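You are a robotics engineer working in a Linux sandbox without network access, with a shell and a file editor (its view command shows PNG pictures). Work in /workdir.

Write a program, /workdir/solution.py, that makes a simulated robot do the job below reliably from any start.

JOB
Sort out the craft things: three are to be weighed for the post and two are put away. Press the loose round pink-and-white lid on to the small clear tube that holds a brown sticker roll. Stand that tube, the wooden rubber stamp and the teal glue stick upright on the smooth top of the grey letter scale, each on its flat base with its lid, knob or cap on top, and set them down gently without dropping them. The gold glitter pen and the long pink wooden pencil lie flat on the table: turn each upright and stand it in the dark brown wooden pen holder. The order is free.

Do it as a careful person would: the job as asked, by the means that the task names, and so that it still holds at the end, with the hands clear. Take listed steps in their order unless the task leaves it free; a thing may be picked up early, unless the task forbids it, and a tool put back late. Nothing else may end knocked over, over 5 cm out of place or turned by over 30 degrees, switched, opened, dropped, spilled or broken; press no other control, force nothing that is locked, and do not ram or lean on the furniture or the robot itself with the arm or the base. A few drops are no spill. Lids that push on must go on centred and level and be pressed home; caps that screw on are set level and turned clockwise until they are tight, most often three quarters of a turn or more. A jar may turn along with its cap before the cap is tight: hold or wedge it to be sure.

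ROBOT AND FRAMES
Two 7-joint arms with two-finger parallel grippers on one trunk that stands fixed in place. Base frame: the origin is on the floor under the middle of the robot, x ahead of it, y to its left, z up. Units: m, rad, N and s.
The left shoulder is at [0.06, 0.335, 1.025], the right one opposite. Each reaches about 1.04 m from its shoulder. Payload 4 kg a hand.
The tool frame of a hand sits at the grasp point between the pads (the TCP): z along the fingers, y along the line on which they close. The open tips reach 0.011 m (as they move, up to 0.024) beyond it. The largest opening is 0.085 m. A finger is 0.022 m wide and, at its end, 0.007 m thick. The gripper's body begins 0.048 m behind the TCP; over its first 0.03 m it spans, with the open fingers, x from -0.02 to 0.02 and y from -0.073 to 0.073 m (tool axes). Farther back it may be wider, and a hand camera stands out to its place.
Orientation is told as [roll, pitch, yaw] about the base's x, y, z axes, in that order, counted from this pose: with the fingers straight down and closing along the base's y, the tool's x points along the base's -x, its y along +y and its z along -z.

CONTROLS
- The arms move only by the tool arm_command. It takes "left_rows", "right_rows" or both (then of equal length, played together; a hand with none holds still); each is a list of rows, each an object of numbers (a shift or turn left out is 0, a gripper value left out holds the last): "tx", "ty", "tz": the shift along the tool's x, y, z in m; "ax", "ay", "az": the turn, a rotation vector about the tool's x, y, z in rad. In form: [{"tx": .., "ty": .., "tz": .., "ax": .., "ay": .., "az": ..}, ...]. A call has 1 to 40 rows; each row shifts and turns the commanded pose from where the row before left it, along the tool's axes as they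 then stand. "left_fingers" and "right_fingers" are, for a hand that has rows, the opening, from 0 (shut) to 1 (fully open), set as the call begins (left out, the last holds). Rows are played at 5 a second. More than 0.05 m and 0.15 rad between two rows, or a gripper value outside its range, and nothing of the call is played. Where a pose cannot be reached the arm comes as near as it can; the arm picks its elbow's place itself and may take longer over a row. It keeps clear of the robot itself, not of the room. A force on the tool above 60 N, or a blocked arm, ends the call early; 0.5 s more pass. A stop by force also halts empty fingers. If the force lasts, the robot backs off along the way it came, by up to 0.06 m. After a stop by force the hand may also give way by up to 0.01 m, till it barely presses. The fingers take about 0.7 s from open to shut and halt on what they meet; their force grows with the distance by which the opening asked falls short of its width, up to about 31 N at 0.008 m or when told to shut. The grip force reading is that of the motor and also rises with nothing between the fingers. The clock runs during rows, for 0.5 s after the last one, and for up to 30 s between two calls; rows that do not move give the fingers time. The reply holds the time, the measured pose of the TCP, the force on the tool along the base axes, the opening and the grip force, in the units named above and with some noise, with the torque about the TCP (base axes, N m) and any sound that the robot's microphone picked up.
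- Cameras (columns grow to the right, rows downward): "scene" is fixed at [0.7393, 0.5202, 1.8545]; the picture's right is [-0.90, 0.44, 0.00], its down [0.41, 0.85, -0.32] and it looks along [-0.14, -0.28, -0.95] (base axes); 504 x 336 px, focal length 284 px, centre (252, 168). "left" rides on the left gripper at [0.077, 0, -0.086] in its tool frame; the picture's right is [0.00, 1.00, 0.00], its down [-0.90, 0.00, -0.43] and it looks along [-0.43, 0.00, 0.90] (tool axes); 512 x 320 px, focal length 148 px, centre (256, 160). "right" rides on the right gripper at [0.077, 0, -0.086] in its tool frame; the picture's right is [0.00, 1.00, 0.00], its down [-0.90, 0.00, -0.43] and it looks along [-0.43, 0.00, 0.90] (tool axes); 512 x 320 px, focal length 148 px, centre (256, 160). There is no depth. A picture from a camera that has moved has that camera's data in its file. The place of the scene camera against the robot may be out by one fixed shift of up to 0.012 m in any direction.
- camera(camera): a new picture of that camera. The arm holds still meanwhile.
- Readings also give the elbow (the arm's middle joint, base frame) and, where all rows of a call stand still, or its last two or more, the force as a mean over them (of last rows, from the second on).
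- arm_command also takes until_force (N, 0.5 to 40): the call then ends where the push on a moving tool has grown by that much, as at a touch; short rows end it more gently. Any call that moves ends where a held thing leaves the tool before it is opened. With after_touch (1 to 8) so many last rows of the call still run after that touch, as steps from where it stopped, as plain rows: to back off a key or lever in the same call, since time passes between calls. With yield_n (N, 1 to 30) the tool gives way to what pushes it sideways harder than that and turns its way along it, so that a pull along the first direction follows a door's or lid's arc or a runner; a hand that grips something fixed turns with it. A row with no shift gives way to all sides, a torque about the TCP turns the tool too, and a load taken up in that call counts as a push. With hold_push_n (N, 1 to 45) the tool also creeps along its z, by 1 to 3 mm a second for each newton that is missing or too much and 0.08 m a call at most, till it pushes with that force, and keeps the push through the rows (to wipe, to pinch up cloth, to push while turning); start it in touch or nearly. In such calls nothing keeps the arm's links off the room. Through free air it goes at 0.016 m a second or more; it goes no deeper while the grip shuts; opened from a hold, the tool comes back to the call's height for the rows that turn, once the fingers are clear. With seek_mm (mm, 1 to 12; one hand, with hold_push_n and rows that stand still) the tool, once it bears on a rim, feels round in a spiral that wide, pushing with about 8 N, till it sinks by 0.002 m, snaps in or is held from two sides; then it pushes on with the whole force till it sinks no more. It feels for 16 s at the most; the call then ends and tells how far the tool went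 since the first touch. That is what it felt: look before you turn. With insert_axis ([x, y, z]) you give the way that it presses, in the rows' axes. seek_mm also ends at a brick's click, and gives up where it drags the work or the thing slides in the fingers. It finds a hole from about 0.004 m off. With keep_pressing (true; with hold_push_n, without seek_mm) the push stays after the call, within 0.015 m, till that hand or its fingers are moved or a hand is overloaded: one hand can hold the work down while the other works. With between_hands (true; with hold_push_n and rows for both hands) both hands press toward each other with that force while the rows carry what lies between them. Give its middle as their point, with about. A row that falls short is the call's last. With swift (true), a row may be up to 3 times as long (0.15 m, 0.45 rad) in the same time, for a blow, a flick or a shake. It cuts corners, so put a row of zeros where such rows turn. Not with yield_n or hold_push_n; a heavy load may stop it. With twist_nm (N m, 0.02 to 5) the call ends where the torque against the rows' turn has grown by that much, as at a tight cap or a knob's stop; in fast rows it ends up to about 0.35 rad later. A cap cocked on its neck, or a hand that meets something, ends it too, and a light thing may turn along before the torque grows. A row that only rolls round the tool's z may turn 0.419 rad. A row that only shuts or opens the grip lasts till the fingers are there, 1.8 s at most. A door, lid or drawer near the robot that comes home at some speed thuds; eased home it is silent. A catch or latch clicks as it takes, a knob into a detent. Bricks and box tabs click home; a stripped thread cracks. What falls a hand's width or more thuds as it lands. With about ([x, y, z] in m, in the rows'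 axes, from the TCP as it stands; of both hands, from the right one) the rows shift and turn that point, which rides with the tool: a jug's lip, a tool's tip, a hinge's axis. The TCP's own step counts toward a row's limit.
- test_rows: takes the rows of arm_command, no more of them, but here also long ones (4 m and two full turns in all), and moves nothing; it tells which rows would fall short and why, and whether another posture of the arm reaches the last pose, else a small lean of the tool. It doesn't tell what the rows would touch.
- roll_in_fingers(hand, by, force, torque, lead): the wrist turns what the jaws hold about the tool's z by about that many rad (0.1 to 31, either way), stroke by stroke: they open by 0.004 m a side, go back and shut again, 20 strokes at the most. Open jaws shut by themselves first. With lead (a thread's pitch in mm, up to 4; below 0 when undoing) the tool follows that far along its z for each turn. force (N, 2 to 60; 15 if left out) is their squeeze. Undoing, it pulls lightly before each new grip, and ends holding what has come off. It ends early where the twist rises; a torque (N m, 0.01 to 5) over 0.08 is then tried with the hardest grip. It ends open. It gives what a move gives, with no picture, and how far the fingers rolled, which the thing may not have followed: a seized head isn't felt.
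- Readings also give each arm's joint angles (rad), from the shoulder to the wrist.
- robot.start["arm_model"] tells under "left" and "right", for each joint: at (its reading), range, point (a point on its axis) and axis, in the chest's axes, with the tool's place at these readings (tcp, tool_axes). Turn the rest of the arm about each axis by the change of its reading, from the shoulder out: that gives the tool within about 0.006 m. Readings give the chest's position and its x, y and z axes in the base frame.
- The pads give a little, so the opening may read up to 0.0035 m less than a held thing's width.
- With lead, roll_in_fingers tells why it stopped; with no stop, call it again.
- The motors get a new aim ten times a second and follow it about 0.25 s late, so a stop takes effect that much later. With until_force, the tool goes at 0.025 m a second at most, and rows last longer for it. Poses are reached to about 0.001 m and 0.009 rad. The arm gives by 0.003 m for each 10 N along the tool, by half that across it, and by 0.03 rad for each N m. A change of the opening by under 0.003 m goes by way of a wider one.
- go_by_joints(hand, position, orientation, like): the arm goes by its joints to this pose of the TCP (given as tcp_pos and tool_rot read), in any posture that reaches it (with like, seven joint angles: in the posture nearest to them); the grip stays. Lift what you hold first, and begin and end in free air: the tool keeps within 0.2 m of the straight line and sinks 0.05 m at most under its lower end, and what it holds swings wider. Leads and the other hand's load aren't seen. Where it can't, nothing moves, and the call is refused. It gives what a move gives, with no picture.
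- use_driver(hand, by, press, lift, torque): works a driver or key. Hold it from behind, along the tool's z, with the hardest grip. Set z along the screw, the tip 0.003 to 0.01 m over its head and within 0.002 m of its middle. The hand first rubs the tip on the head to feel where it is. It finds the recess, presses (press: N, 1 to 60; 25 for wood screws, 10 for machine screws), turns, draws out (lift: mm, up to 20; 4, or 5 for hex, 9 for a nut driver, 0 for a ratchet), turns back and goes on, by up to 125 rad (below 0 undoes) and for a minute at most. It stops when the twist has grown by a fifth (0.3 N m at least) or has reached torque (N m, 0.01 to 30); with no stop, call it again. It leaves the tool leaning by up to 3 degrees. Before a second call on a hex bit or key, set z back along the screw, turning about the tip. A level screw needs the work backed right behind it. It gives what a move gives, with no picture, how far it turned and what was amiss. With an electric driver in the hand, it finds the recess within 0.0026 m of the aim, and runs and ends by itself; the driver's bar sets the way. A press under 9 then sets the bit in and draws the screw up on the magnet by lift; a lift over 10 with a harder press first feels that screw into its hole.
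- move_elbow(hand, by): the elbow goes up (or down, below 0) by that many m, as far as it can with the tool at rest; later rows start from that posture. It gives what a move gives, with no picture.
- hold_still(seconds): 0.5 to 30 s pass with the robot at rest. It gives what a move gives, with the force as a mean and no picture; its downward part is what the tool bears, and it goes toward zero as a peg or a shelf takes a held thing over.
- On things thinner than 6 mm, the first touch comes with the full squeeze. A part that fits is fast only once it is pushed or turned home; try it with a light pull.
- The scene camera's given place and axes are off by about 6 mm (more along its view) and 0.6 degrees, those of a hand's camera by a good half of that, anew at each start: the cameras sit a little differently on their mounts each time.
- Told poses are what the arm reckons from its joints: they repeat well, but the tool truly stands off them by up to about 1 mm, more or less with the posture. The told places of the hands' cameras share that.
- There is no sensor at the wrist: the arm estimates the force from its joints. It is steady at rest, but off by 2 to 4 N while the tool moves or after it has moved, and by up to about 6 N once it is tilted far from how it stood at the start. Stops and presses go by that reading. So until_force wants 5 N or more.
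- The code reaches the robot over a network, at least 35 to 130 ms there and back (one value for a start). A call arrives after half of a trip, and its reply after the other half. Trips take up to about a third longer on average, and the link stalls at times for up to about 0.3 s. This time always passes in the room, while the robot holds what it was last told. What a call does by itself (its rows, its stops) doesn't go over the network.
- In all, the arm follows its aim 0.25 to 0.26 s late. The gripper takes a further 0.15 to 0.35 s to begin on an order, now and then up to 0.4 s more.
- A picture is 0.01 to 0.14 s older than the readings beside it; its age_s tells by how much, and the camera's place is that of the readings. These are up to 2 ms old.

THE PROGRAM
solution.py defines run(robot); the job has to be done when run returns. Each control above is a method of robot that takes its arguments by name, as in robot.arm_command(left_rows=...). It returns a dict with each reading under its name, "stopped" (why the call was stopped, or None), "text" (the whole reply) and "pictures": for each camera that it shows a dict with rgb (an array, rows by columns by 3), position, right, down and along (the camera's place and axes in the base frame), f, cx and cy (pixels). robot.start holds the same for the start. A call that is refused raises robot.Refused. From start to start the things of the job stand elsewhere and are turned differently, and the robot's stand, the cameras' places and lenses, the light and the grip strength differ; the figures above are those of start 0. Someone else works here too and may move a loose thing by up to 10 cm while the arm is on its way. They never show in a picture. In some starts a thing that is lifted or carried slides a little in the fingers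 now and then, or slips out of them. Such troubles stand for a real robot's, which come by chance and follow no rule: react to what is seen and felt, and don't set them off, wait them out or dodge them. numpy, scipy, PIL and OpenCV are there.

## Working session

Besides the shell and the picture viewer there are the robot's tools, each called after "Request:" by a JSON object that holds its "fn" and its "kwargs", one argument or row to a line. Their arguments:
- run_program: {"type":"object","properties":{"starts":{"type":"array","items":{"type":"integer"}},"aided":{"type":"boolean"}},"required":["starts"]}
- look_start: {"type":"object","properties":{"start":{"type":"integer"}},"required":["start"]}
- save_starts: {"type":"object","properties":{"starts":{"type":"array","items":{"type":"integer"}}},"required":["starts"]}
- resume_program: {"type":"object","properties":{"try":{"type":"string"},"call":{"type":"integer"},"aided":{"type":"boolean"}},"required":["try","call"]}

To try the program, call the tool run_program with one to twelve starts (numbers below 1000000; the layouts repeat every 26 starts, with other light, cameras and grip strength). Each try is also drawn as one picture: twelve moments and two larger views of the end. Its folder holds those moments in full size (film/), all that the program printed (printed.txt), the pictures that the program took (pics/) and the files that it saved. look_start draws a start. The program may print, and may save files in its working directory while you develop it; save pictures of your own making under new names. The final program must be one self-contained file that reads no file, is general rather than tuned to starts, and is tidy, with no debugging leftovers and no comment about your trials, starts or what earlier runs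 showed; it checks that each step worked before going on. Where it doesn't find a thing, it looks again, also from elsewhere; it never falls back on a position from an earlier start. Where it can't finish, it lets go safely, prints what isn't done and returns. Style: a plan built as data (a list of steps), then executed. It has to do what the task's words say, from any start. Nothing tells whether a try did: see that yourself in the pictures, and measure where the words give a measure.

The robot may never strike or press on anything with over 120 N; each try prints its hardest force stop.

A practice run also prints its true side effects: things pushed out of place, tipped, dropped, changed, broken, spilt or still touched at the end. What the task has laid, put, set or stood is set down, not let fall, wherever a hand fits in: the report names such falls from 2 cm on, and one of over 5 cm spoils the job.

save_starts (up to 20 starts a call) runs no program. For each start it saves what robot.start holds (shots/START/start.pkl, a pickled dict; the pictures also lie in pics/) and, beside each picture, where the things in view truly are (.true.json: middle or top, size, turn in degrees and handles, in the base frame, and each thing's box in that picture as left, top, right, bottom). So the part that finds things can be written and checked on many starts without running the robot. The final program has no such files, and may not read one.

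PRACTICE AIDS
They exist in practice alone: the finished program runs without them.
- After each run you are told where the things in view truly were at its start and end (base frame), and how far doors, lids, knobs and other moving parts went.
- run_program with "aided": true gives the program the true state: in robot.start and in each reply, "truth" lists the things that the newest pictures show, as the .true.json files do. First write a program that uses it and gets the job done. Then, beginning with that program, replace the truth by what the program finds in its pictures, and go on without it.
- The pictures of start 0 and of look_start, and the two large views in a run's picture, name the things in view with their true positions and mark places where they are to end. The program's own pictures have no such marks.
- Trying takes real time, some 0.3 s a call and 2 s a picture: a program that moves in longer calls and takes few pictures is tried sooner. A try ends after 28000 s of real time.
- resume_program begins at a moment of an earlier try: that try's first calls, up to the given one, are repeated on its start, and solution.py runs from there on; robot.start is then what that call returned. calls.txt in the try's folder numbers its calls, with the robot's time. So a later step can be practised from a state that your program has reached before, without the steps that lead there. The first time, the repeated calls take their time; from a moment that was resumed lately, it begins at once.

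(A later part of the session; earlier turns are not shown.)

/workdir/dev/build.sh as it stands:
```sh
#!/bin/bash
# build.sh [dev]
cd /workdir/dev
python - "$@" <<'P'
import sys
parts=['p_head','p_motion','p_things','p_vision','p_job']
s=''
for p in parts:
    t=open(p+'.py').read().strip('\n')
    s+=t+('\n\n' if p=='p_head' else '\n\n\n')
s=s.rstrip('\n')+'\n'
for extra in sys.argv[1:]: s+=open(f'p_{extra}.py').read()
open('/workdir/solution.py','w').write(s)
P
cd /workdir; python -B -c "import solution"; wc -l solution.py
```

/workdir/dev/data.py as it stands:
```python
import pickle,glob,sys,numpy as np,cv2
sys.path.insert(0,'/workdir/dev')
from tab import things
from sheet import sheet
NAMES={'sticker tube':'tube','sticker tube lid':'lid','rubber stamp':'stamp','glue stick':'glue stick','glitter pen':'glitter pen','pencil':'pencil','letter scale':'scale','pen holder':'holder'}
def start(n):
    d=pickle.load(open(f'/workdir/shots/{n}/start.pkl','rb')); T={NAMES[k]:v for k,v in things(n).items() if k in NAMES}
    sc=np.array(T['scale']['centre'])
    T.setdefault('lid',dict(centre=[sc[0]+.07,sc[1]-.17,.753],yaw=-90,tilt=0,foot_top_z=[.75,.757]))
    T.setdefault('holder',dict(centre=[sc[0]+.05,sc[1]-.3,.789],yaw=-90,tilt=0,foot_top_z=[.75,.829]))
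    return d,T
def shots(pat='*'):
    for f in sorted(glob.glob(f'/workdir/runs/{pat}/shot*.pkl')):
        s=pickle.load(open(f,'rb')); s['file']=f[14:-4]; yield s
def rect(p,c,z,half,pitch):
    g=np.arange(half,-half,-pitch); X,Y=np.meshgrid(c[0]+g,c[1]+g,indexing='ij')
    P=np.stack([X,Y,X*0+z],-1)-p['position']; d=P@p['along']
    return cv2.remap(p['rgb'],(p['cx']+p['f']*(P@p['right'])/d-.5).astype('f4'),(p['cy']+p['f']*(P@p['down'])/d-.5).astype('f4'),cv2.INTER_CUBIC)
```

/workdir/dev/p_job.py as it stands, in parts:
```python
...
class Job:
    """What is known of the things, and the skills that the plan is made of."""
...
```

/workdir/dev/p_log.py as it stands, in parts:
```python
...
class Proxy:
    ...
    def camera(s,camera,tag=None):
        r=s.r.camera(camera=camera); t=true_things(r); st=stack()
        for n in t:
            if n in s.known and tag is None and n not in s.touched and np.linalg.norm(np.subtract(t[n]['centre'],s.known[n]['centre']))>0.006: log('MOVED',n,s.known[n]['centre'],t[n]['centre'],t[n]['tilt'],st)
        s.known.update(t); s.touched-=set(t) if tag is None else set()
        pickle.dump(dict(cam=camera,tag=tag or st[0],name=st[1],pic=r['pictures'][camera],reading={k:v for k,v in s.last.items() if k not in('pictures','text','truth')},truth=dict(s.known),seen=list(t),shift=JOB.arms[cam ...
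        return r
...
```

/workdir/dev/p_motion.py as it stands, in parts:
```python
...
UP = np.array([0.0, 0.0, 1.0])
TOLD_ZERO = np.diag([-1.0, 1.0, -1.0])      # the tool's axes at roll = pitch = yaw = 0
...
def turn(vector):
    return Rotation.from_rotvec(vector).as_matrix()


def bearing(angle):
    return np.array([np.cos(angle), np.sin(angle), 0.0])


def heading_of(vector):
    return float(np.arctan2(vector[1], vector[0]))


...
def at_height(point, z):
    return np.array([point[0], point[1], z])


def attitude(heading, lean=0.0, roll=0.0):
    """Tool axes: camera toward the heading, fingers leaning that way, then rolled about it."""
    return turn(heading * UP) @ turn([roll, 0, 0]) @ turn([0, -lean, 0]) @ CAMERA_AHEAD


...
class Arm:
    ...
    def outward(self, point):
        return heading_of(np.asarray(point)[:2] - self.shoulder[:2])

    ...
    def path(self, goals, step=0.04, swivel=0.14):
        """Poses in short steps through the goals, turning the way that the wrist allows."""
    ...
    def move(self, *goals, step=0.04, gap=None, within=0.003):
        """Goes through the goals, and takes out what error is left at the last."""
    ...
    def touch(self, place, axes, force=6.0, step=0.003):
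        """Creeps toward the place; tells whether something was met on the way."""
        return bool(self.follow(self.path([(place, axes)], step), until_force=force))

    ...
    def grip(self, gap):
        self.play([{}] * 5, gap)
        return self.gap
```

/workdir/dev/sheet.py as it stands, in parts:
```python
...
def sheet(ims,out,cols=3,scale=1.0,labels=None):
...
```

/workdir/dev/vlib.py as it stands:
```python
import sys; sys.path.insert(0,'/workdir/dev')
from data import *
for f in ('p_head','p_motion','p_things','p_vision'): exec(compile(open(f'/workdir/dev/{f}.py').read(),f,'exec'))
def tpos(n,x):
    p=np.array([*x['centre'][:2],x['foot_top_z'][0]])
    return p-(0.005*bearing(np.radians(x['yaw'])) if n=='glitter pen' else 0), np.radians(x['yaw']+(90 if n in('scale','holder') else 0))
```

View /workdir/runs/012_start21/film.png

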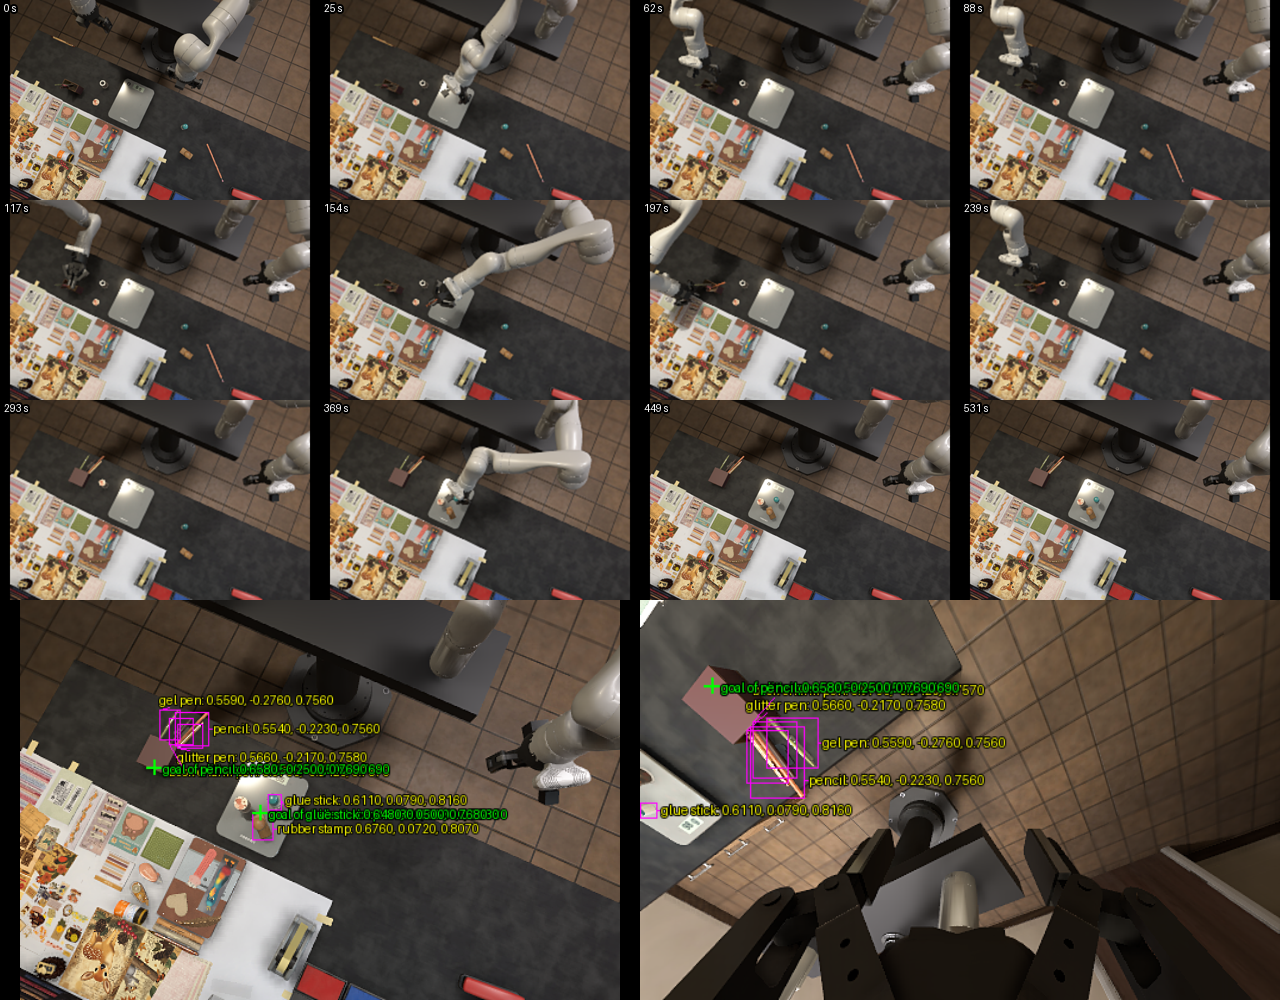

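```bash
cd /workdir/dev; cat sheet.py; cat > t18.py <<'E'
from vlib import *
ims=[]
for st,idx in (('21',None),('25',None),('30',None)):
    for s in shots(f'012_start{st}'):
        n=int(s['file'][-3:])
        if s['name']=='holder' and s['cam']!='scene' and n<46:
            T=s['truth']; 
            print(s['file'],s['tag'],[ (k,T[k]['centre'],T[k]['tilt'],T[k]['yaw'],T[k]['foot_top_z']) for k in ('pencil','glitter pen','holder') if k in s['seen']])
            if n>20 and n<38: ims.append(rect(s['pic'],T['holder']['centre'],0.829,0.12,0.0006))
print(len(ims))
while len(ims)%3: ims.append(ims[0]*0)
cv2.imwrite('/tmp/a.png',np.vstack([np.hstack(ims[i:i+3]) for i in range(0,len(ims),3)])[...,::-1])
E
python t18.py; sed -n 14,34p ../runs/012_start21/out.txt
```

```text
import sys,pickle,numpy as np
from PIL import Image,ImageDraw
def sheet(ims,out,cols=3,scale=1.0,labels=None):
    w=int(max(i.shape[1] for i in ims)*scale);h=int(max(i.shape[0] for i in ims)*scale)
    rows=(len(ims)+cols-1)//cols
    W=Image.new('RGB',(w*cols,h*rows))
    for k,a in enumerate(ims):
        im=Image.fromarray(np.ascontiguousarray(a)).resize((int(a.shape[1]*scale),int(a.shape[0]*scale)),Image.BICUBIC)
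        if labels: ImageDraw.Draw(im).text((3,3),str(labels[k]),fill=(255,255,0))
        W.paste(im,((k%cols)*w,(k//cols)*h))
    W.save(out)
012_start21/shot009 locate [('pencil', [0.723, 0.552, 0.754], 0, -134.0, [0.75, 0.758]), ('glitter pen', [0.48, -0.439, 0.756], 0, -90.0, [0.75, 0.762]), ('holder', [0.68, -0.25, 0.789], 0, -90.0, [0.75, 0.829])]
012_start21/shot016 locate<stow [('pencil', [0.723, 0.552, 0.754], 0, -134.0, [0.75, 0.758]), ('glitter pen', [0.48, -0.439, 0.756], 0, -90.0, [0.75, 0.762]), ('holder', [0.68, -0.25, 0.789], 0, -90.0, [0.75, 0.829])]
012_start21/shot023 locate [('pencil', [0.723, 0.552, 0.754], 0, -134.0, [0.75, 0.758]), ('glitter pen', [0.687, -0.22, 0.821], 75, -162.0, [0.753, 0.889]), ('holder', [0.68, -0.25, 0.789], 0, -90.0, [0.75, 0.829])]
012_start21/shot024 locate<stow [('pencil', [0.723, 0.552, 0.754], 0, -134.0, [0.75, 0.758]), ('glitter pen', [0.687, -0.22, 0.821], 75, -162.0, [0.753, 0.889]), ('holder', [0.68, -0.25, 0.789], 0, -90.0, [0.75, 0.829])]
012_start21/shot031 locate [('pencil', [0.668, -0.219, 0.829], 120, 113.0, [0.752, 0.907]), ('glitter pen', [0.687, -0.22, 0.821], 75, -162.0, [0.753, 0.889]), ('holder', [0.68, -0.25, 0.789], 0, -90.0, [0.75, 0.829])]
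012_start21/shot032 locate [('pencil', [0.668, -0.219, 0.829], 120, 113.0, [0.752, 0.907]), ('glitter pen', [0.687, -0.22, 0.821], 75, -162.0, [0.753, 0.889]), ('holder', [0.68, -0.25, 0.789], 0, -90.0, [0.75, 0.829])]
012_start21/shot033 locate [('pencil', [0.668, -0.219, 0.829], 120, 113.0, [0.752, 0.907]), ('glitter pen', [0.687, -0.22, 0.821], 75, -162.0, [0.753, 0.889]), ('holder', [0.68, -0.25, 0.789], 0, -90.0, [0.75, 0.829])]
012_start21/shot034 locate<stow [('pencil', [0.668, -0.219, 0.829], 120, 113.0, [0.752, 0.907]), ('glitter pen', [0.687, -0.22, 0.821], 75, -162.0, [0.753, 0.889]), ('holder', [0.68, -0.25, 0.789], 0, -90.0, [0.75, 0.829])]
012_start21/shot038 locate<stow [('pencil', [0.668, -0.219, 0.829], 120, 113.0, [0.752, 0.907]), ('glitter pen', [0.687, -0.22, 0.821], 75, -162.0, [0.753, 0.889]), ('holder', [0.68, -0.25, 0.789], 0, -90.0, [0.75, 0.829])]
012_start25/shot009 locate [('pencil', [0.592, 0.447, 0.754], 0, -87.0, [0.75, 0.758]), ('glitter pen', [0.549, -0.51, 0.756], 0, -49.0, [0.75, 0.762]), ('holder', [0.68, -0.3, 0.789], 0, -90.0, [0.75, 0.829])]
012_start25/shot016 locate<stow [('pencil', [0.592, 0.447, 0.754], 0, -87.0, [0.75, 0.758]), ('glitter pen', [0.549, -0.51, 0.756], 0, -49.0, [0.75, 0.762]), ('holder', [0.68, -0.3, 0.789], 0, -90.0, [0.75, 0.829])]
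012_start25/shot023 locate [('pencil', [0.592, 0.447, 0.754], 0, -87.0, [0.75, 0.758]), ('glitter pen', [0.688, -0.283, 0.821], 77, 162.0, [0.753, 0.889]), ('holder', [0.68, -0.3, 0.789], 0, -90.0, [0.75, 0.829])]
012_start25/shot024 locate<stow [('pencil', [0.592, 0.447, 0.754], 0, -87.0, [0.75, 0.758]), ('glitter pen', [0.688, -0.283, 0.821], 77, 162.0, [0.753, 0.889]), ('holder', [0.68, -0.3, 0.789], 0, -90.0, [0.75, 0.829])]
012_start25/shot031 locate [('pencil', [0.668, -0.27, 0.827], 128, -68.0, [0.752, 0.903]), ('glitter pen', [0.688, -0.282, 0.821], 78, 158.0, [0.753, 0.89]), ('holder', [0.68, -0.3, 0.789], 0, -90.0, [0.75, 0.829])]
012_start25/shot032 locate [('pencil', [0.668, -0.27, 0.827], 128, -68.0, [0.752, 0.903]), ('glitter pen', [0.688, -0.282, 0.821], 78, 158.0, [0.753, 0.89]), ('holder', [0.68, -0.3, 0.789], 0, -90.0, [0.75, 0.829])]
012_start25/shot033 locate [('pencil', [0.668, -0.27, 0.827], 128, -68.0, [0.752, 0.903]), ('glitter pen', [0.688, -0.282, 0.821], 78, 158.0, [0.753, 0.89]), ('holder', [0.68, -0.3, 0.789], 0, -90.0, [0.75, 0.829])]
012_start25/shot034 locate [('pencil', [0.668, -0.27, 0.827], 128, -68.0, [0.752, 0.903]), ('glitter pen', [0.688, -0.282, 0.821], 78, 158.0, [0.753, 0.89]), ('holder', [0.68, -0.3, 0.789], 0, -90.0, [0.75, 0.829])]
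012_start25/shot035 locate [('pencil', [0.668, -0.27, 0.827], 128, -68.0, [0.752, 0.903]), ('glitter pen', [0.688, -0.282, 0.821], 78, 158.0, [0.753, 0.89]), ('holder', [0.68, -0.3, 0.789], 0, -90.0, [0.75, 0.829])]
012_start25/shot036 locate<stow [('pencil', [0.668, -0.27, 0.827], 128, -68.0, [0.752, 0.903]), ('glitter pen', [0.688, -0.282, 0.821], 78, 158.0, [0.753, 0.89]), ('holder', [0.68, -0.3, 0.789], 0, -90.0, [0.75, 0.829])]
012_start25/shot037 locate<stow [('pencil', [0.668, -0.27, 0.827], 128, -68.0, [0.752, 0.903]), ('glitter pen', [0.688, -0.282, 0.821], 78, 158.0, [0.753, 0.89]), ('holder', [0.68, -0.3, 0.789], 0, -90.0, [0.75, 0.829])]
012_start25/shot038 locate<stow [('pencil', [0.668, -0.27, 0.827], 128, -68.0, [0.752, 0.903]), ('glitter pen', [0.688, -0.282, 0.821], 78, 158.0, [0.753, 0.89]), ('holder', [0.68, -0.3, 0.789], 0, -90.0, [0.75, 0.829])]
012_start25/shot039 locate<stow [('pencil', [0.668, -0.27, 0.827], 128, -68.0, [0.752, 0.903]), ('glitter pen', [0.688, -0.282, 0.821], 78, 158.0, [0.753, 0.89]), ('holder', [0.68, -0.3, 0.789], 0, -90.0, [0.75, 0.829])]
012_start25/shot040 locate<stow [('pencil', [0.668, -0.27, 0.827], 128, -68.0, [0.752, 0.903]), ('glitter pen', [0.688, -0.282, 0.821], 78, 158.0, [0.753, 0.89]), ('holder', [0.68, -0.3, 0.789], 0, -90.0, [0.75, 0.829])]
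012_start25/shot042 locate<stow [('pencil', [0.668, -0.27, 0.827], 128, -68.0, [0.752, 0.903]), ('glitter pen', [0.688, -0.282, 0.821], 78, 158.0, [0.753, 0.89]), ('holder', [0.68, -0.3, 0.789], 0, -90.0, [0.75, 0.829])]
012_start25/shot043 locate<stow [('pencil', [0.668, -0.27, 0.827], 128, -68.0, [0.752, 0.903]), ('glitter pen', [0.688, -0.282, 0.821], 78, 158.0, [0.753, 0.89]), ('holder', [0.68, -0.3, 0.789], 0, -90.0, [0.75, 0.829])]
012_start25/shot044 locate<stow [('pencil', [0.668, -0.27, 0.827], 128, -68.0, [0.752, 0.903]), ('glitter pen', [0.688, -0.282, 0.821], 78, 158.0, [0.753, 0.89]), ('holder', [0.68, -0.3, 0.789], 0, -90.0, [0.75, 0.829])]
012_start25/shot045 locate<stow [('pencil', [0.668, -0.27, 0.827], 128, -68.0, [0.752, 0.903]), ('glitter pen', [0.688, -0.282, 0.821], 78, 158.0, [0.753, 0.89])]
012_start30/shot009 locate [('pencil', [0.771, 0.41, 0.754], 0, 104.0, [0.75, 0.758]), ('glitter pen', [0.663, -0.459, 0.756], 0, -52.0, [0.75, 0.762]), ('holder', [0.73, -0.3, 0.789], 0, -90.0, [0.75, 0.829])]
012_start30/shot016 locate<stow [('pencil', [0.771, 0.41, 0.754], 0, 104.0, [0.75, 0.758]), ('glitter pen', [0.663, -0.459, 0.756], 0, -52.0, [0.75, 0.762]), ('holder', [0.73, -0.3, 0.789], 0, -90.0, [0.75, 0.829])]
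012_start30/shot023 locate [('pencil', [0.771, 0.41, 0.754], 0, 104.0, [0.75, 0.758]), ('glitter pen', [0.737, -0.27, 0.821], 76, -161.0, [0.753, 0.889]), ('holder', [0.73, -0.3, 0.789], 0, -90.0, [0.75, 0.829])]
012_start30/shot024 locate<stow [('pencil', [0.771, 0.41, 0.754], 0, 104.0, [0.75, 0.758]), ('glitter pen', [0.737, -0.27, 0.821], 76, -161.0, [0.753, 0.889]), ('holder', [0.73, -0.3, 0.789], 0, -90.0, [0.75, 0.829])]
012_start30/shot027 locate<stow [('pencil', [0.821, 0.374, 0.753], 30, 111.0, [0.748, 0.758]), ('glitter pen', [0.737, -0.27, 0.821], 76, -161.0, [0.753, 0.889]), ('holder', [0.73, -0.3, 0.789], 0, -90.0, [0.75, 0.829])]
012_start30/shot035 locate [('pencil', [0.723, -0.336, 0.836], 99, -84.0, [0.753, 0.92]), ('glitter pen', [0.737, -0.27, 0.821], 76, -162.0, [0.753, 0.889]), ('holder', [0.73, -0.3, 0.789], 0, -90.0, [0.75, 0.829])]
012_start30/shot036 locate<stow [('pencil', [0.723, -0.336, 0.836], 99, -84.0, [0.753, 0.92]), ('glitter pen', [0.737, -0.27, 0.821], 76, -162.0, [0.753, 0.889]), ('holder', [0.73, -0.3, 0.789], 0, -90.0, [0.75, 0.829])]
012_start30/shot045 locate<stow [('pencil', [0.716, -0.334, 0.833], 116, -104.0, [0.752, 0.914]), ('glitter pen', [0.738, -0.27, 0.821], 77, -170.0, [0.753, 0.889]), ('holder', [0.73, -0.3, 0.789], 0, -90.0, [0.75, 0.829])]
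20
  87.8 #17 warm 0.008
  91.3 #18 loc glitter pen right [-0.1  0.2] 0.8
 101.7 #20 held glitter pen gripped gap 0.0108 [-38.1   0.3  19. ] [0.481, -0.439, 0.756] tilt 1
 103.3 #21 held glitter pen check gap 0.0108 [-37.6   0.2  18.4] [0.481, -0.439, 0.786] tilt 1
 110.4 #22 held glitter pen check gap 0.0104 [-38.4   0.8  19.3] [0.661, -0.228, 0.922] tilt 83
 117.0 #23 held glitter pen check gap 0.0104 [-37.7   1.1  18.7] [0.681, -0.226, 0.826] tilt 83
 124.3 #24 loc holder right [0.3 0.6] 0.2
 124.3 #24 warm 0.028
 125.7 #25 loc holder right [0.2 0.6] 0.1
 125.7 #25 warm 0.03
 133.2 #26 loc pencil left [-1.4 -0. ] -0.1
 143.9 #28 held pencil gripped gap 0.0068 [-63.1  -0.5  20.6] [0.723, 0.552, 0.754] tilt 4
 145.4 #29 held pencil check gap 0.0068 [-63.1   0.2  20.6] [0.723, 0.553, 0.784] tilt 3
 157.1 #30 held pencil check gap 0.0068 [-63.8  -0.1  21.2] [0.676, -0.213, 0.948] tilt 86
 164.1 #31 held pencil check gap 0.0068 [-63.1  -0.2  21.9] [0.685, -0.237, 0.854] tilt 86
 180.8 #34 loc holder right [0.3 0.6] -0.4
 180.8 #34 warm 0.031
 182.4 #35 loc holder right [0.4 0.8] -0.4
 182.4 #35 warm 0.029
 192.2 #37 BADLOC pencil right [100.  -22.9] -24.9
stand the pencil in the holder: the pencil is no longer under the hand
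```

View /tmp/a.png

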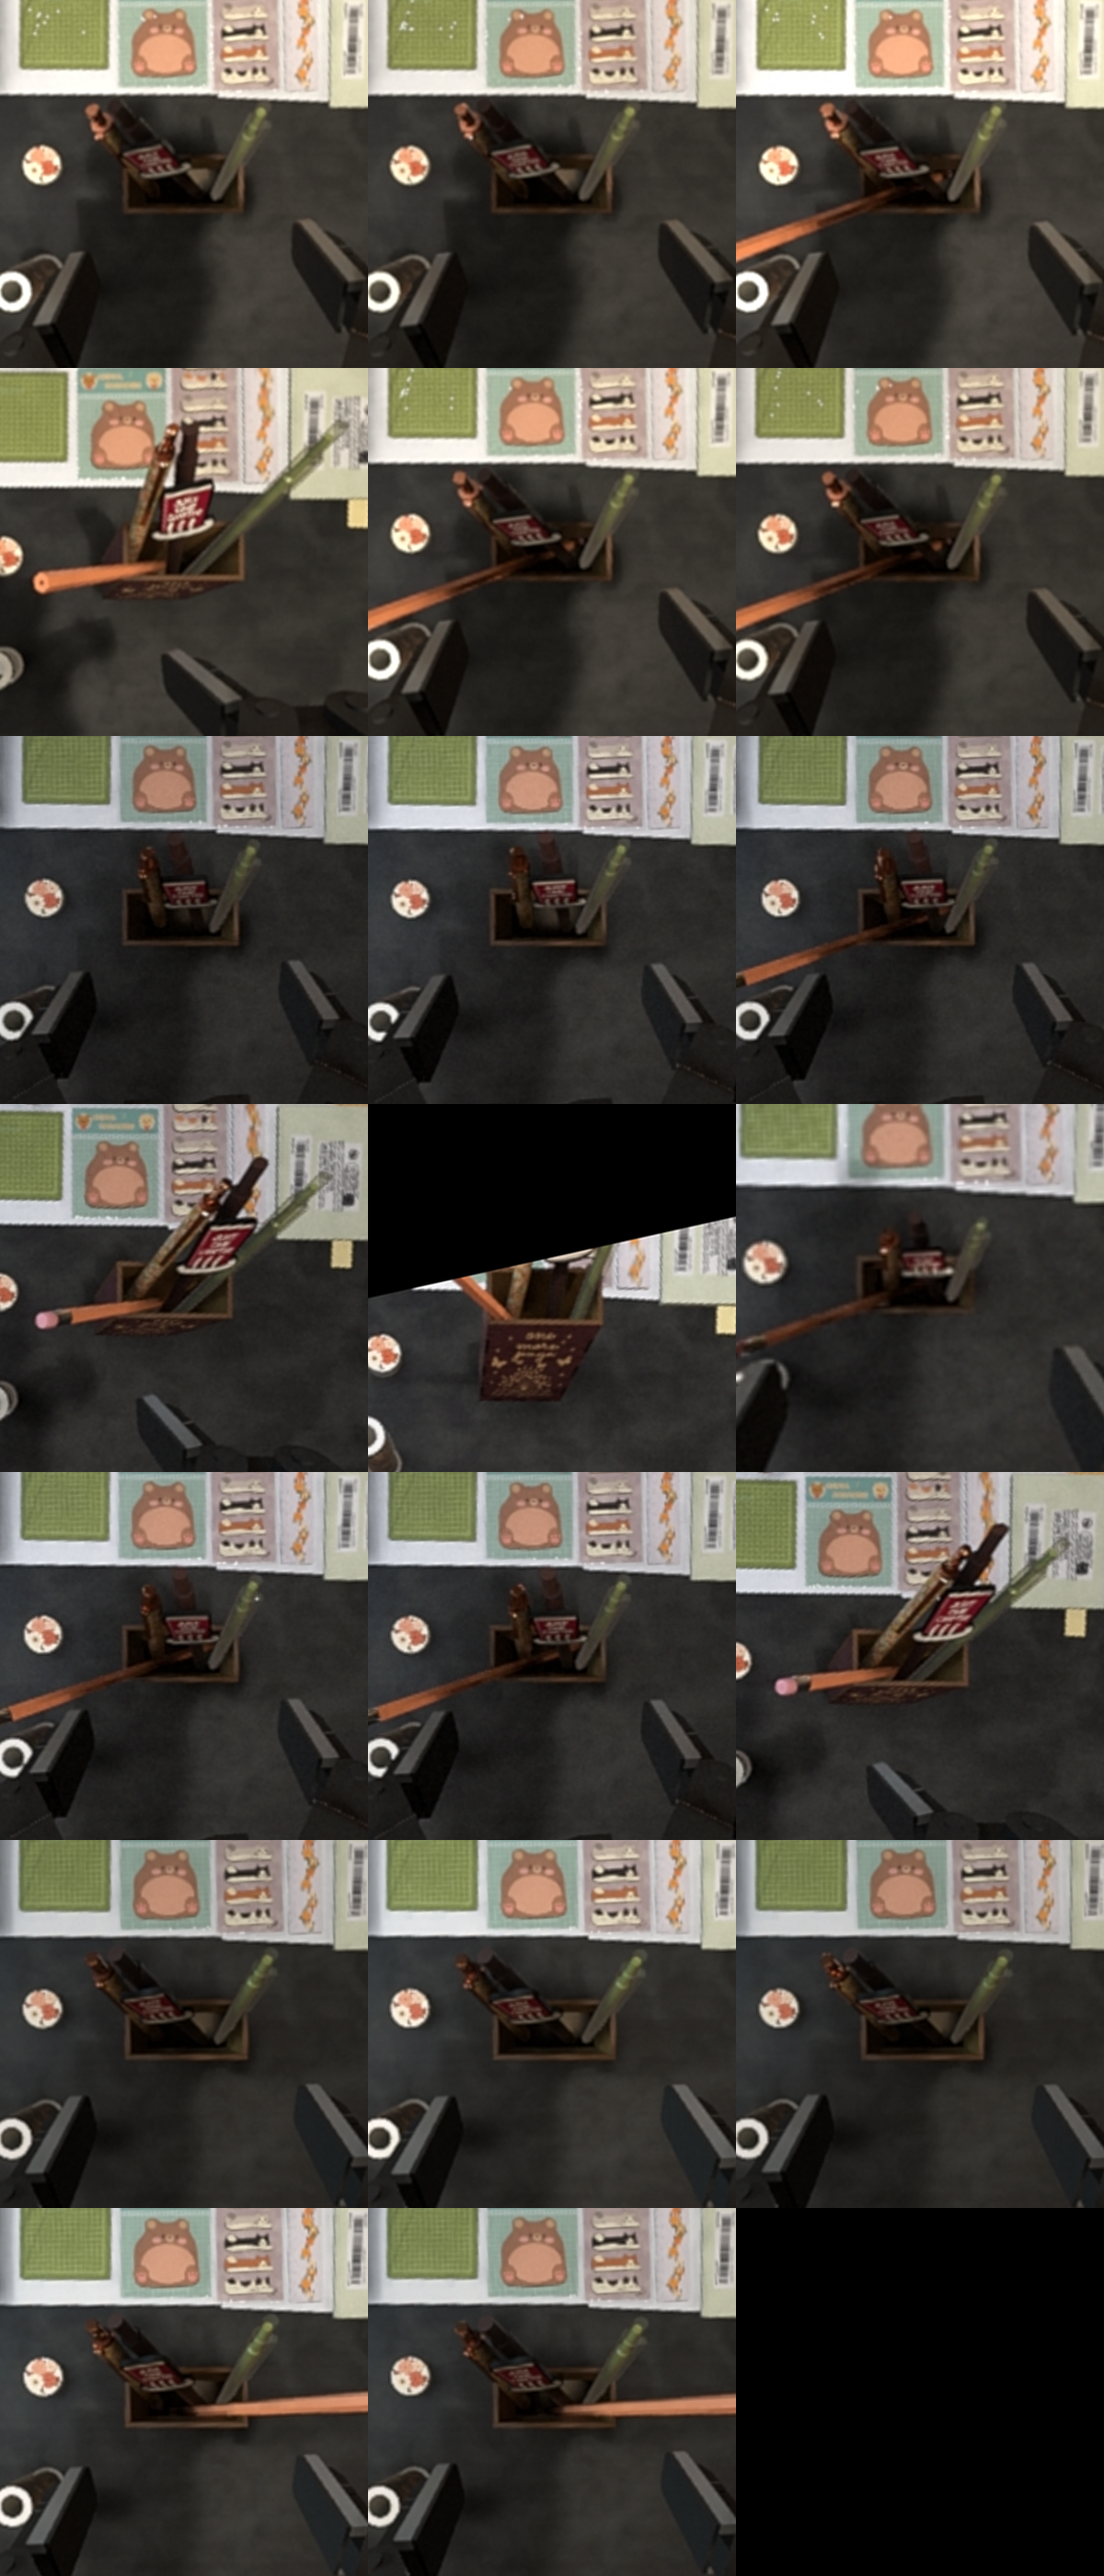

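```bash
cd /workdir/dev; cat > t18.py <<'E'
from vlib import *
import os
rows=[]
for st in range(19,31):
    ims=[]
    S=[s for s in shots(f'012_start{st}') if s['name']=='holder' and s['cam']!='scene' and 'holder' in s['seen']]
    def inh(s,k): return s['truth'][k]['centre'][2]>0.8
    a=[s for s in S if not inh(s,'pencil') and not inh(s,'glitter pen')][:1]
    b=[s for s in S if inh(s,'pencil') != inh(s,'glitter pen')][:1]
    c=[s for s in S if inh(s,'pencil') and inh(s,'glitter pen')][:1]
    for s in (a,b,c):
        if s:
            s=s[0];T=s['truth']; im=rect(s['pic'],np.add(T['holder']['centre'],[0.015,0,0]),0.829,0.07,0.0007); im=np.clip(im.astype(float)*1.6,0,255).astype('u1'); cv2.putText(im,str(st),(2,196),0,0.5,(255,255,0)); ims.append(im[:200,:200])
        else: ims.append(np.zeros((200,200,3),'u1'))
    if c:
        T=c[0]['truth']; h=np.array(T['holder']['centre'])
        print(st,[(k,((np.array(T[k]['centre'])-h)*1000).round().tolist(),T[k]['foot_top_z']) for k in ('pencil','glitter pen')])
    rows.append(np.hstack(ims))
cv2.imwrite('/tmp/a.png',np.vstack([np.hstack(rows[i:i+2]) for i in range(0,12,2)])[...,::-1])
E
python t18.py; python - <<'E'
import json,glob
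for n in (0,21):
    f=glob.glob(f'/workdir/shots/{n}/pics/*scene*.true.json') or glob.glob(f'/workdir/shots/{n}/*scene*.true.json')
    d=json.load(open(f[0])); d=d['things'] if isinstance(d,dict) else d
    for x in d:
        if 'pen' in x['name']: print(x)
E
```

```text
19 [('pencil', [18.0, 11.0, 57.0], [0.752, 0.94]), ('glitter pen', [8.0, 28.0, 32.0], [0.753, 0.89])]
20 [('pencil', [18.0, 12.0, 57.0], [0.752, 0.94]), ('glitter pen', [7.0, 30.0, 32.0], [0.753, 0.888])]
21 [('pencil', [-12.0, 31.0, 40.0], [0.752, 0.907]), ('glitter pen', [7.0, 30.0, 32.0], [0.753, 0.889])]
22 [('pencil', [18.0, 19.0, 57.0], [0.752, 0.94]), ('glitter pen', [8.0, 30.0, 32.0], [0.753, 0.889])]
23 [('pencil', [18.0, 14.0, 57.0], [0.753, 0.94]), ('glitter pen', [7.0, 29.0, 32.0], [0.753, 0.889])]
24 [('pencil', [18.0, 13.0, 57.0], [0.753, 0.94]), ('glitter pen', [8.0, 26.0, 32.0], [0.753, 0.89])]
25 [('pencil', [-12.0, 30.0, 38.0], [0.752, 0.903]), ('glitter pen', [8.0, 18.0, 32.0], [0.753, 0.89])]
26 [('pencil', [18.0, 13.0, 57.0], [0.752, 0.94]), ('glitter pen', [7.0, 30.0, 32.0], [0.753, 0.889])]
28 [('pencil', [18.0, 15.0, 57.0], [0.753, 0.94]), ('glitter pen', [7.0, 28.0, 32.0], [0.753, 0.889])]
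29 [('pencil', [18.0, 23.0, 57.0], [0.753, 0.94]), ('glitter pen', [10.0, 14.0, 41.0], [0.762, 0.899])]
30 [('pencil', [-7.0, -36.0, 47.0], [0.753, 0.92]), ('glitter pen', [7.0, 30.0, 32.0], [0.753, 0.889])]
{'name': 'glitter pen', 'centre': [0.598, -0.395, 0.756], 'size': [0.137, 0.011, 0.012], 'yaw': -165.0, 'tilt': 0, 'foot_top_z': [0.75, 0.762], 'box': [179, 50, 202, 68]}
{'name': 'pen holder', 'top': [0.73, -0.25, 0.753], 'size': [0.072, 0.032], 'yaw': -90.0}
{'name': 'pencil', 'centre': [0.73, 0.587, 0.754], 'size': [0.194, 0.007, 0.008], 'yaw': -83.0, 'tilt': 0, 'foot_top_z': [0.75, 0.758], 'box': [246, 250, 277, 299]}
{'name': 'book charm pen', 'centre': [0.738, -0.259, 0.828], 'size': [0.152, 0.024, 0.015], 'yaw': -160.0, 'tilt': 74, 'foot_top_z': [0.752, 0.904], 'box': [158, 75, 176, 91]}
{'name': 'gel pen', 'centre': [0.74, -0.283, 0.824], 'size': [0.146, 0.013, 0.009], 'yaw': 170.0, 'tilt': 74, 'foot_top_z': [0.752, 0.895]}
{'name': 'pen holder', 'centre': [0.73, -0.25, 0.789], 'size': [0.078, 0.038, 0.079], 'yaw': -90.0, 'tilt': 0, 'foot_top_z': [0.75, 0.829], 'box': [166, 76, 183, 103]}
{'name': 'glitter pen', 'centre': [0.48, -0.439, 0.756], 'size': [0.137, 0.011, 0.012], 'yaw': -90.0, 'tilt': 0, 'foot_top_z': [0.75, 0.762], 'box': [68, 60, 107, 79]}
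{'name': 'pen holder', 'top': [0.68, -0.25, 0.753], 'size': [0.072, 0.032], 'yaw': -90.0}
{'name': 'pencil', 'centre': [0.723, 0.552, 0.754], 'size': [0.194, 0.007, 0.008], 'yaw': -134.0, 'tilt': 0, 'foot_top_z': [0.75, 0.758], 'box': [330, 242, 359, 305]}
{'name': 'book charm pen', 'centre': [0.688, -0.259, 0.828], 'size': [0.152, 0.024, 0.015], 'yaw': -160.0, 'tilt': 74, 'foot_top_z': [0.752, 0.904], 'box': [83, 141, 108, 149]}
{'name': 'gel pen', 'centre': [0.69, -0.283, 0.824], 'size': [0.146, 0.013, 0.009], 'yaw': 170.0, 'tilt': 74, 'foot_top_z': [0.752, 0.895], 'box': [75, 141, 104, 144]}
{'name': 'pen holder', 'centre': [0.68, -0.25, 0.789], 'size': [0.078, 0.038, 0.079], 'yaw': -90.0, 'tilt': 0, 'foot_top_z': [0.75, 0.829], 'box': [87, 132, 124, 159]}
```

View /tmp/a.png

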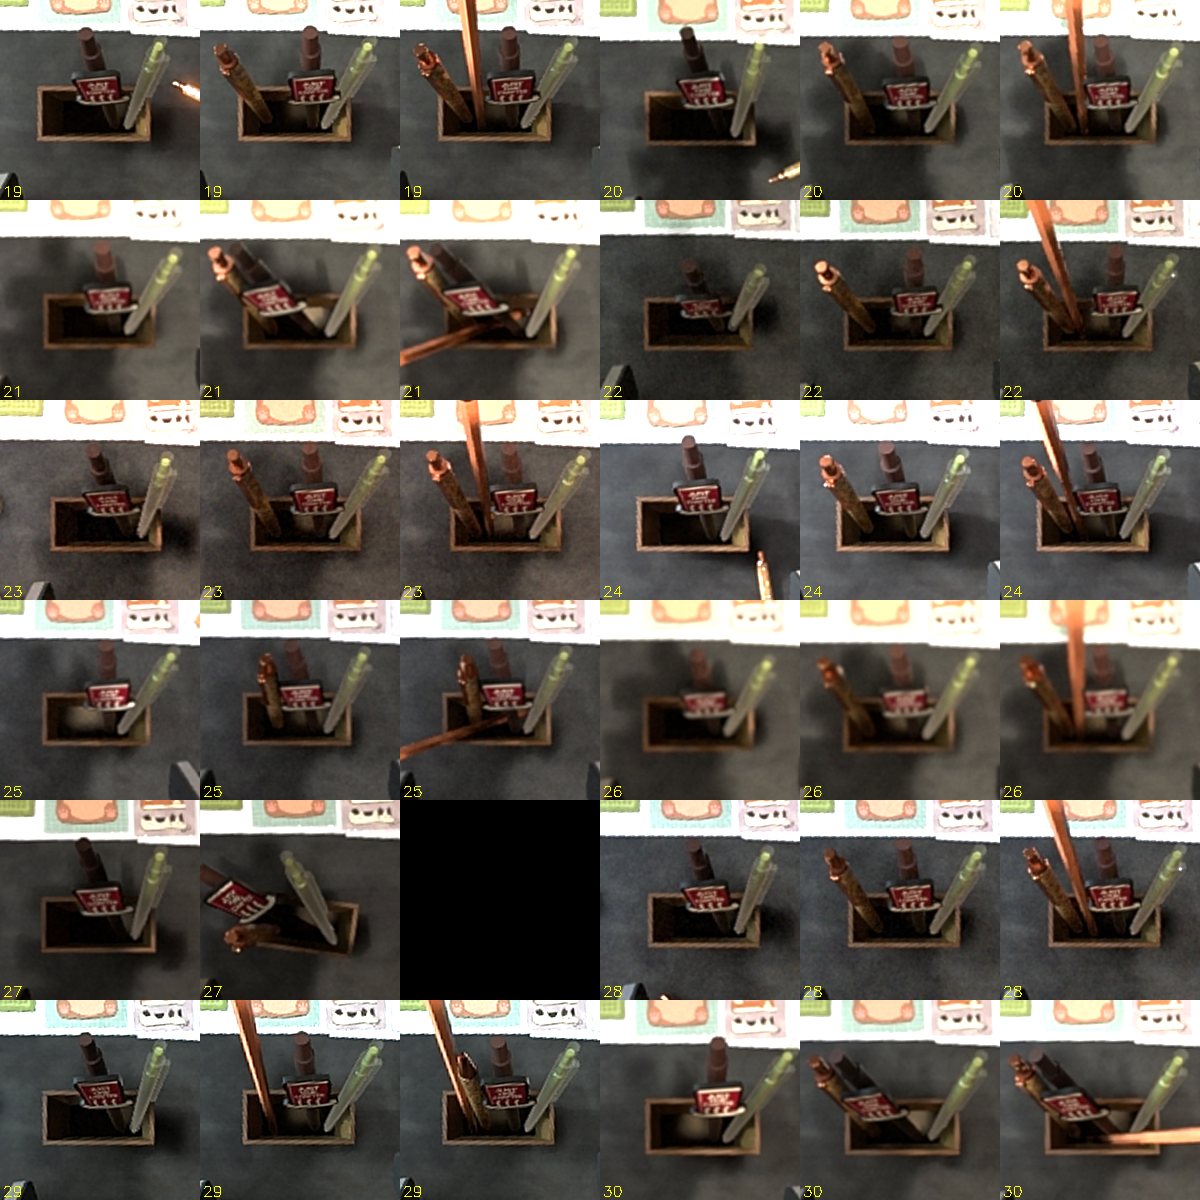

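```bash
cd /workdir/runs/012_start21; awk '$0~/./' calls.txt | sed -n 1,3p | cut -c1-200; grep -n -E " 1(09|1[0-9]|2[0-4])\.[0-9]" calls.txt | cut -c1-220; cd ../../dev; python - <<'E'
from vlib import *
for st in (19,21,22,25,30):
  for s in shots(f'012_start{st}'):
    if s['tag']=='check' and s['truth']['glitter pen']['centre'][2]>0.8 and int(s['file'][-3:])<27:
        r=s['reading']; h=np.array(s['truth']['holder']['centre']); h[2]=0
        ax=Rotation.from_euler('xyz',r['right_tool_rot']).as_matrix()@TOLD_ZERO
        print(s['file'],((np.array(r['right_tcp_pos'])-h)*1000).round(),ax[:,2].round(2),((np.array(s['truth']['glitter pen']['centre'])-h)*1000).round(),r['right_wrist_force'])
E
```

```text
1 6.0 s arm_command
2 12.0 s arm_command
3 12.0 s camera
51:51 110.4 s arm_command
52:52 110.5 s camera
53:53 111.6 s arm_command
54:54 117.0 s arm_command
55:55 117.1 s camera
56:56 119.1 s arm_command
57:57 120.3 s arm_command
58:58 121.7 s arm_command
59:59 124.3 s arm_command
60:60 124.4 s camera
012_start19/shot021 [-34.  18. 946.] [0.97 0.16 0.18] [-17.  21. 915.] [0.3, 1.7, 0.7]
012_start19/shot022 [-14.  23. 852.] [0.97 0.15 0.17] [  3.  26. 822.] [2.2, 0.4, 2.7]
012_start21/shot021 [-33.  20. 962.] [ 0.98  0.16 -0.12] [-19.  22. 922.] [-4.3, -2.6, -1.6]
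012_start21/shot022 [-13.  22. 866.] [ 0.98  0.16 -0.12] [  1.  24. 826.] [-1.1, -3.3, -1.2]
012_start22/shot021 [-31.  16. 953.] [ 0.98  0.16 -0.11] [-16.  20. 922.] [-0.5, 3.5, -1.5]
012_start22/shot022 [-12.  22. 856.] [ 0.98  0.16 -0.11] [  2.  26. 824.] [-0.8, 2.6, -0.4]
012_start25/shot021 [-30.  37. 962.] [ 0.95 -0.3  -0.11] [-17.  32. 921.] [-1.5, 3.0, -0.9]
012_start25/shot022 [-12.  28. 865.] [ 0.95 -0.3  -0.1 ] [  1.  22. 824.] [0.9, 2.6, 1.6]
012_start30/shot021 [-32.  26. 961.] [ 0.99  0.01 -0.12] [-18.  25. 921.] [-1.8, -1.1, 1.9]
012_start30/shot022 [-14.  25. 865.] [ 0.99  0.01 -0.12] [  0.  25. 824.] [-0.7, -4.5, 4.2]
```

```bash
cd /workdir/dev; cat > p_exp.py <<'E'


import pickle, sys
def run(robot):
    sys.stdout=open('out.txt','w',buffering=1)
    if 'arm_model' not in robot.start: print('no model'); return
    job=Job(robot); R,L=job.arms['right'],job.arms['left']
    H=np.array([0.68,-0.25,0.0]); n=[0]
    ax=attitude(-1.3,1.0); L.move((np.array([0.7,0.05,1.0]),ax),(H+[0.06,0.13,0.86],ax))
    def snap(tag):
        r=robot.camera(camera='left'); t=r['truth']; t=t['things'] if isinstance(t,dict) else t
        pickle.dump(r['pictures']['left'],open(f'e{n[0]:02d}.pkl','wb')); n[0]+=1
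        print(tag,((R.place-H)*1000).round(),[(x['name'][:5],((np.array(x['centre'])-H)*1000).round().tolist(),x['yaw'],x['tilt']) for x in t if 'centre' in x and 'pen' in x['name']])
    R.reading=L.reading
    axes=R.axes; tilt=turn([0,0.12,0]); way=tilt@-UP; ahead=bearing(heading_of(axes[:,2]))
    snap('start')
    R.move((R.place+0.03*ahead,axes),step=0.015,within=0.001); snap('above')
    goal=H+[-0.013,0.022,0.866]
    R.touch(goal-0.03*way,axes,step=0.004); snap('in1')
    R.touch(goal,axes,step=0.004); snap('in2')
    R.grip(R.gap+0.01); snap('open')
    R.move((R.place-0.04*ahead,axes),step=0.015); snap('back')
    R.move((at_height(R.place,1.0),attitude(R.outward(R.place),1.4))); snap('up')
E
./build.sh exp
```

```text
986 solution.py
```

Request:
{"fn": "resume_program", "kwargs": {
  "try": "012_start21",
  "call": 52,
  "aided": true
}}

```text
start 21: the program crashed; ended at 119 s after 3 calls; force stops 0; side effects: pen glitter is still touched; picture: runs/013_start21/film.png
truly, at the start (base frame, m): sticker tube middle [0.6, -0.12, 0.776], turned -90.0 degrees; rubber stamp middle [0.742, 0.405, 0.789], turned 78.0 degrees; letter scale pan top [0.648, 0.05, 0.768], turned -90.0 degrees; glue stick middle [0.629, 0.341, 0.798], turned 43.0 degrees; glitter pen middle [0.48, -0.439, 0.756], turned -90.0 degrees; pen holder top [0.68, -0.25, 0.753], turned -90.0 degrees; pencil middle [0.723, 0.552, 0.754], turned -134.0 degrees; sticker roll middle [0.6, -0.12, 0.776], turned -90.0 degrees; letter scale tare button middle [0.544, -0.005, 0.769], slid to -0.0 (shut 0.0, open 0.002); letter scale middle [0.63, 0.05, 0.759], turned -90.0 degrees; book charm pen middle [0.688, -0.259, 0.828], turned -160.0 degrees; gel pen middle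 [0.69, -0.283, 0.824], turned 170.0 degrees; pen holder middle [0.68, -0.25, 0.789], turned -90.0 degrees; sticker tube lid middle [0.7, -0.12, 0.753], turned -90.0 degrees
truly, at the end (base frame, m): rubber stamp middle [0.742, 0.405, 0.789], turned 78.0 degrees; letter scale pan top [0.648, 0.05, 0.768], turned -90.0 degrees; glue stick middle [0.629, 0.341, 0.798], turned 43.0 degrees; glitter pen middle [0.661, -0.228, 0.922], turned -178.0 degrees; pen holder top [0.68, -0.25, 0.753], turned -90.0 degrees; pencil middle [0.723, 0.552, 0.754], turned -134.0 degrees; pen button middle [0.67, -0.228, 0.995], slid to -0.0 (shut 0.0, open 0.004); sticker tube lid middle [0.7, -0.12, 0.753], turned -90.0 degrees; book charm pen middle [0.688, -0.259, 0.828], turned -160.0 degrees; wrapped craft mat middle [0.831, -0.139, 0.751], turned -91.0 degrees; gel pen middle [0.69, -0.283, 0.824], turned 170.0 degrees; pen holder middle [0.68, -0.25, 0.789], turned -90.0 degrees; sticker roll middle [0.6, -0.12, 0.776], turned -90.0 degrees; zebra bookmark middle [0.833, -0.021, 0.765], turned -90.0 degrees; bear sticky note pack middle [0.826, -0.23, 0.752], turned -90.0 degrees; glue tape roller middle [0.898, -0.132, 0.757], turned -90.0 degrees
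truly, parts that move: letter scale tare button slides from 0 (shut) to 2 (open) mm: -0 at the start, -0 to -0 on the way, -0 at the end; stapler arm turns from 0 (shut) to 9 (open) degrees: -0 at the start, -0 to -0 on the way, -0 at the end; top pedestal drawer slides from 0 (shut) to 455 (open) mm: 0 at the start, 0 to 0 on the way, 0 at the end; pen button slides from 0 (shut) to 4 (open) mm: -0 at the start, -0 to -0 on the way, -0 at the end
Traceback (most recent call last):
  File "solution.py", line 979, in run
    snap('start')
    ~~~~^^^^^^^^^
  File "solution.py", line 976, in snap
    print(tag,((R.place-H)*1000).round(),[(x['name'][:5],((np.array(x['centre'])-H)*1000).round().tolist(),x['yaw'],x['tilt']) for x in t if 'centre' in x and 'pen' in x['name']])
                                                                                                           ~^^^^^^^
KeyError: 'yaw'
```

```bash
cd /workdir/dev; sed -i "s/if 'centre' in x and 'pen' in x\['name'\]/if 'yaw' in x and 'centre' in x and 'pen' in x['name']/" p_exp.py; ./build.sh exp
```

```text
986 solution.py
```

Request:
{"fn": "resume_program", "kwargs": {
  "try": "012_start21",
  "call": 52,
  "aided": true
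}}

```text
start 21: the program ran to its end; ended at 130 s after 15 calls; force stops 0; side effects: none; picture: runs/014_start21/film.png
truly, at the start (base frame, m): sticker tube middle [0.6, -0.12, 0.776], turned -90.0 degrees; rubber stamp middle [0.742, 0.405, 0.789], turned 78.0 degrees; letter scale pan top [0.648, 0.05, 0.768], turned -90.0 degrees; glue stick middle [0.629, 0.341, 0.798], turned 43.0 degrees; glitter pen middle [0.48, -0.439, 0.756], turned -90.0 degrees; pen holder top [0.68, -0.25, 0.753], turned -90.0 degrees; pencil middle [0.723, 0.552, 0.754], turned -134.0 degrees; sticker roll middle [0.6, -0.12, 0.776], turned -90.0 degrees; letter scale tare button middle [0.544, -0.005, 0.769], slid to -0.0 (shut 0.0, open 0.002); letter scale middle [0.63, 0.05, 0.759], turned -90.0 degrees; book charm pen middle [0.688, -0.259, 0.828], turned -160.0 degrees; gel pen middle [0.69, -0.283, 0.824], turned 170.0 degrees; pen holder middle [0.68, -0.25, 0.789], turned -90.0 degrees; sticker tube lid middle [0.7, -0.12, 0.753], turned -90.0 degrees
truly, at the end (base frame, m): rubber stamp middle [0.742, 0.405, 0.789], turned 78.0 degrees; letter scale pan top [0.648, 0.05, 0.768], turned -90.0 degrees; glue stick middle [0.629, 0.341, 0.798], turned 43.0 degrees; glitter pen middle [0.688, -0.223, 0.821], turned -170.0 degrees; pencil middle [0.723, 0.552, 0.754], turned -134.0 degrees; pen button middle [0.705, -0.22, 0.893], slid to -0.0 (shut 0.0, open 0.004); sticker tube lid middle [0.7, -0.12, 0.753], turned -90.0 degrees; wrapped craft mat middle [0.831, -0.139, 0.751], turned -91.0 degrees; book charm pen middle [0.688, -0.259, 0.828], turned -158.0 degrees; pen holder middle [0.68, -0.25, 0.789], turned -90.0 degrees; sticker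 roll middle [0.6, -0.12, 0.776], turned -90.0 degrees; zebra bookmark middle [0.833, -0.021, 0.765], turned -90.0 degrees; gel pen middle [0.69, -0.283, 0.824], turned 170.0 degrees; bear sticky note pack middle [0.826, -0.23, 0.752], turned -90.0 degrees; glue tape roller middle [0.898, -0.132, 0.757], turned -90.0 degrees; wrapped notebook middle [0.874, -0.001, 0.758], turned -90.0 degrees
truly, parts that move: letter scale tare button slides from 0 (shut) to 2 (open) mm: -0 at the start, -0 to -0 on the way, -0 at the end; pen button slides from 0 (shut) to 4 (open) mm: -0 at the start, -0 to -0 on the way, -0 at the end
```

```bash
cd /workdir/runs/014_start21; cat out.txt | sed 's/\.0//g'; python - <<'E'
import pickle,glob,sys
sys.path.insert(0,'/workdir/dev')
from sheet import sheet
sheet([pickle.load(open(f,'rb'))['rgb'][60:230,170:360] for f in sorted(glob.glob('e*.pkl'))][1:],'/tmp/a.png',3,2.2)
E
```

```text
start [-33.  19. 962.] [('glitt', [-19, 22, 922], -178, 83), ('penci', [43, 802, 754], -134, 0), ('book ', [8, -9, 828], -160, 74), ('gel p', [10, -33, 824], 170, 74), ('pen h', [0, 0, 789], -90, 0)]
above [ -3.  24. 962.] [('glitt', [11, 26, 923], -178, 83), ('penci', [43, 802, 754], -134, 0), ('book ', [8, -9, 828], -160, 74), ('gel p', [10, -33, 824], 170, 74), ('pen h', [0, 0, 789], -90, 0)]
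in1 [ -9.  23. 896.] [('glitt', [5, 26, 856], -178, 83), ('penci', [43, 802, 754], -134, 0), ('book ', [8, -9, 828], -160, 74), ('gel p', [10, -33, 824], 170, 74), ('pen h', [0, 0, 789], -90, 0)]
in2 [-13.  22. 866.] [('glitt', [1, 24, 826], -180, 84), ('penci', [43, 802, 754], -134, 0), ('book ', [8, -9, 828], -160, 74), ('gel p', [10, -33, 824], 170, 74), ('pen h', [0, 0, 789], -90, 0)]
open [-13.  22. 866.] [('glitt', [8, 27, 821], -170, 77), ('penci', [43, 802, 754], -134, 0), ('book ', [8, -9, 828], -159, 74), ('gel p', [10, -33, 824], 170, 74), ('pen h', [0, 0, 789], -90, 0)]
back [-52.  16. 866.] [('glitt', [8, 27, 821], -170, 77), ('penci', [43, 802, 754], -134, 0), ('book ', [8, -9, 828], -158, 74), ('gel p', [10, -33, 824], 170, 74), ('pen h', [0, 0, 789], -90, 0)]
up [ -54.   15. 1000.] [('glitt', [8, 27, 821], -170, 77), ('penci', [43, 802, 754], -134, 0), ('book ', [8, -9, 828], -158, 74), ('pen h', [0, 0, 789], -90, 0), ('gel p', [10, -33, 824], 170, 74)]
```

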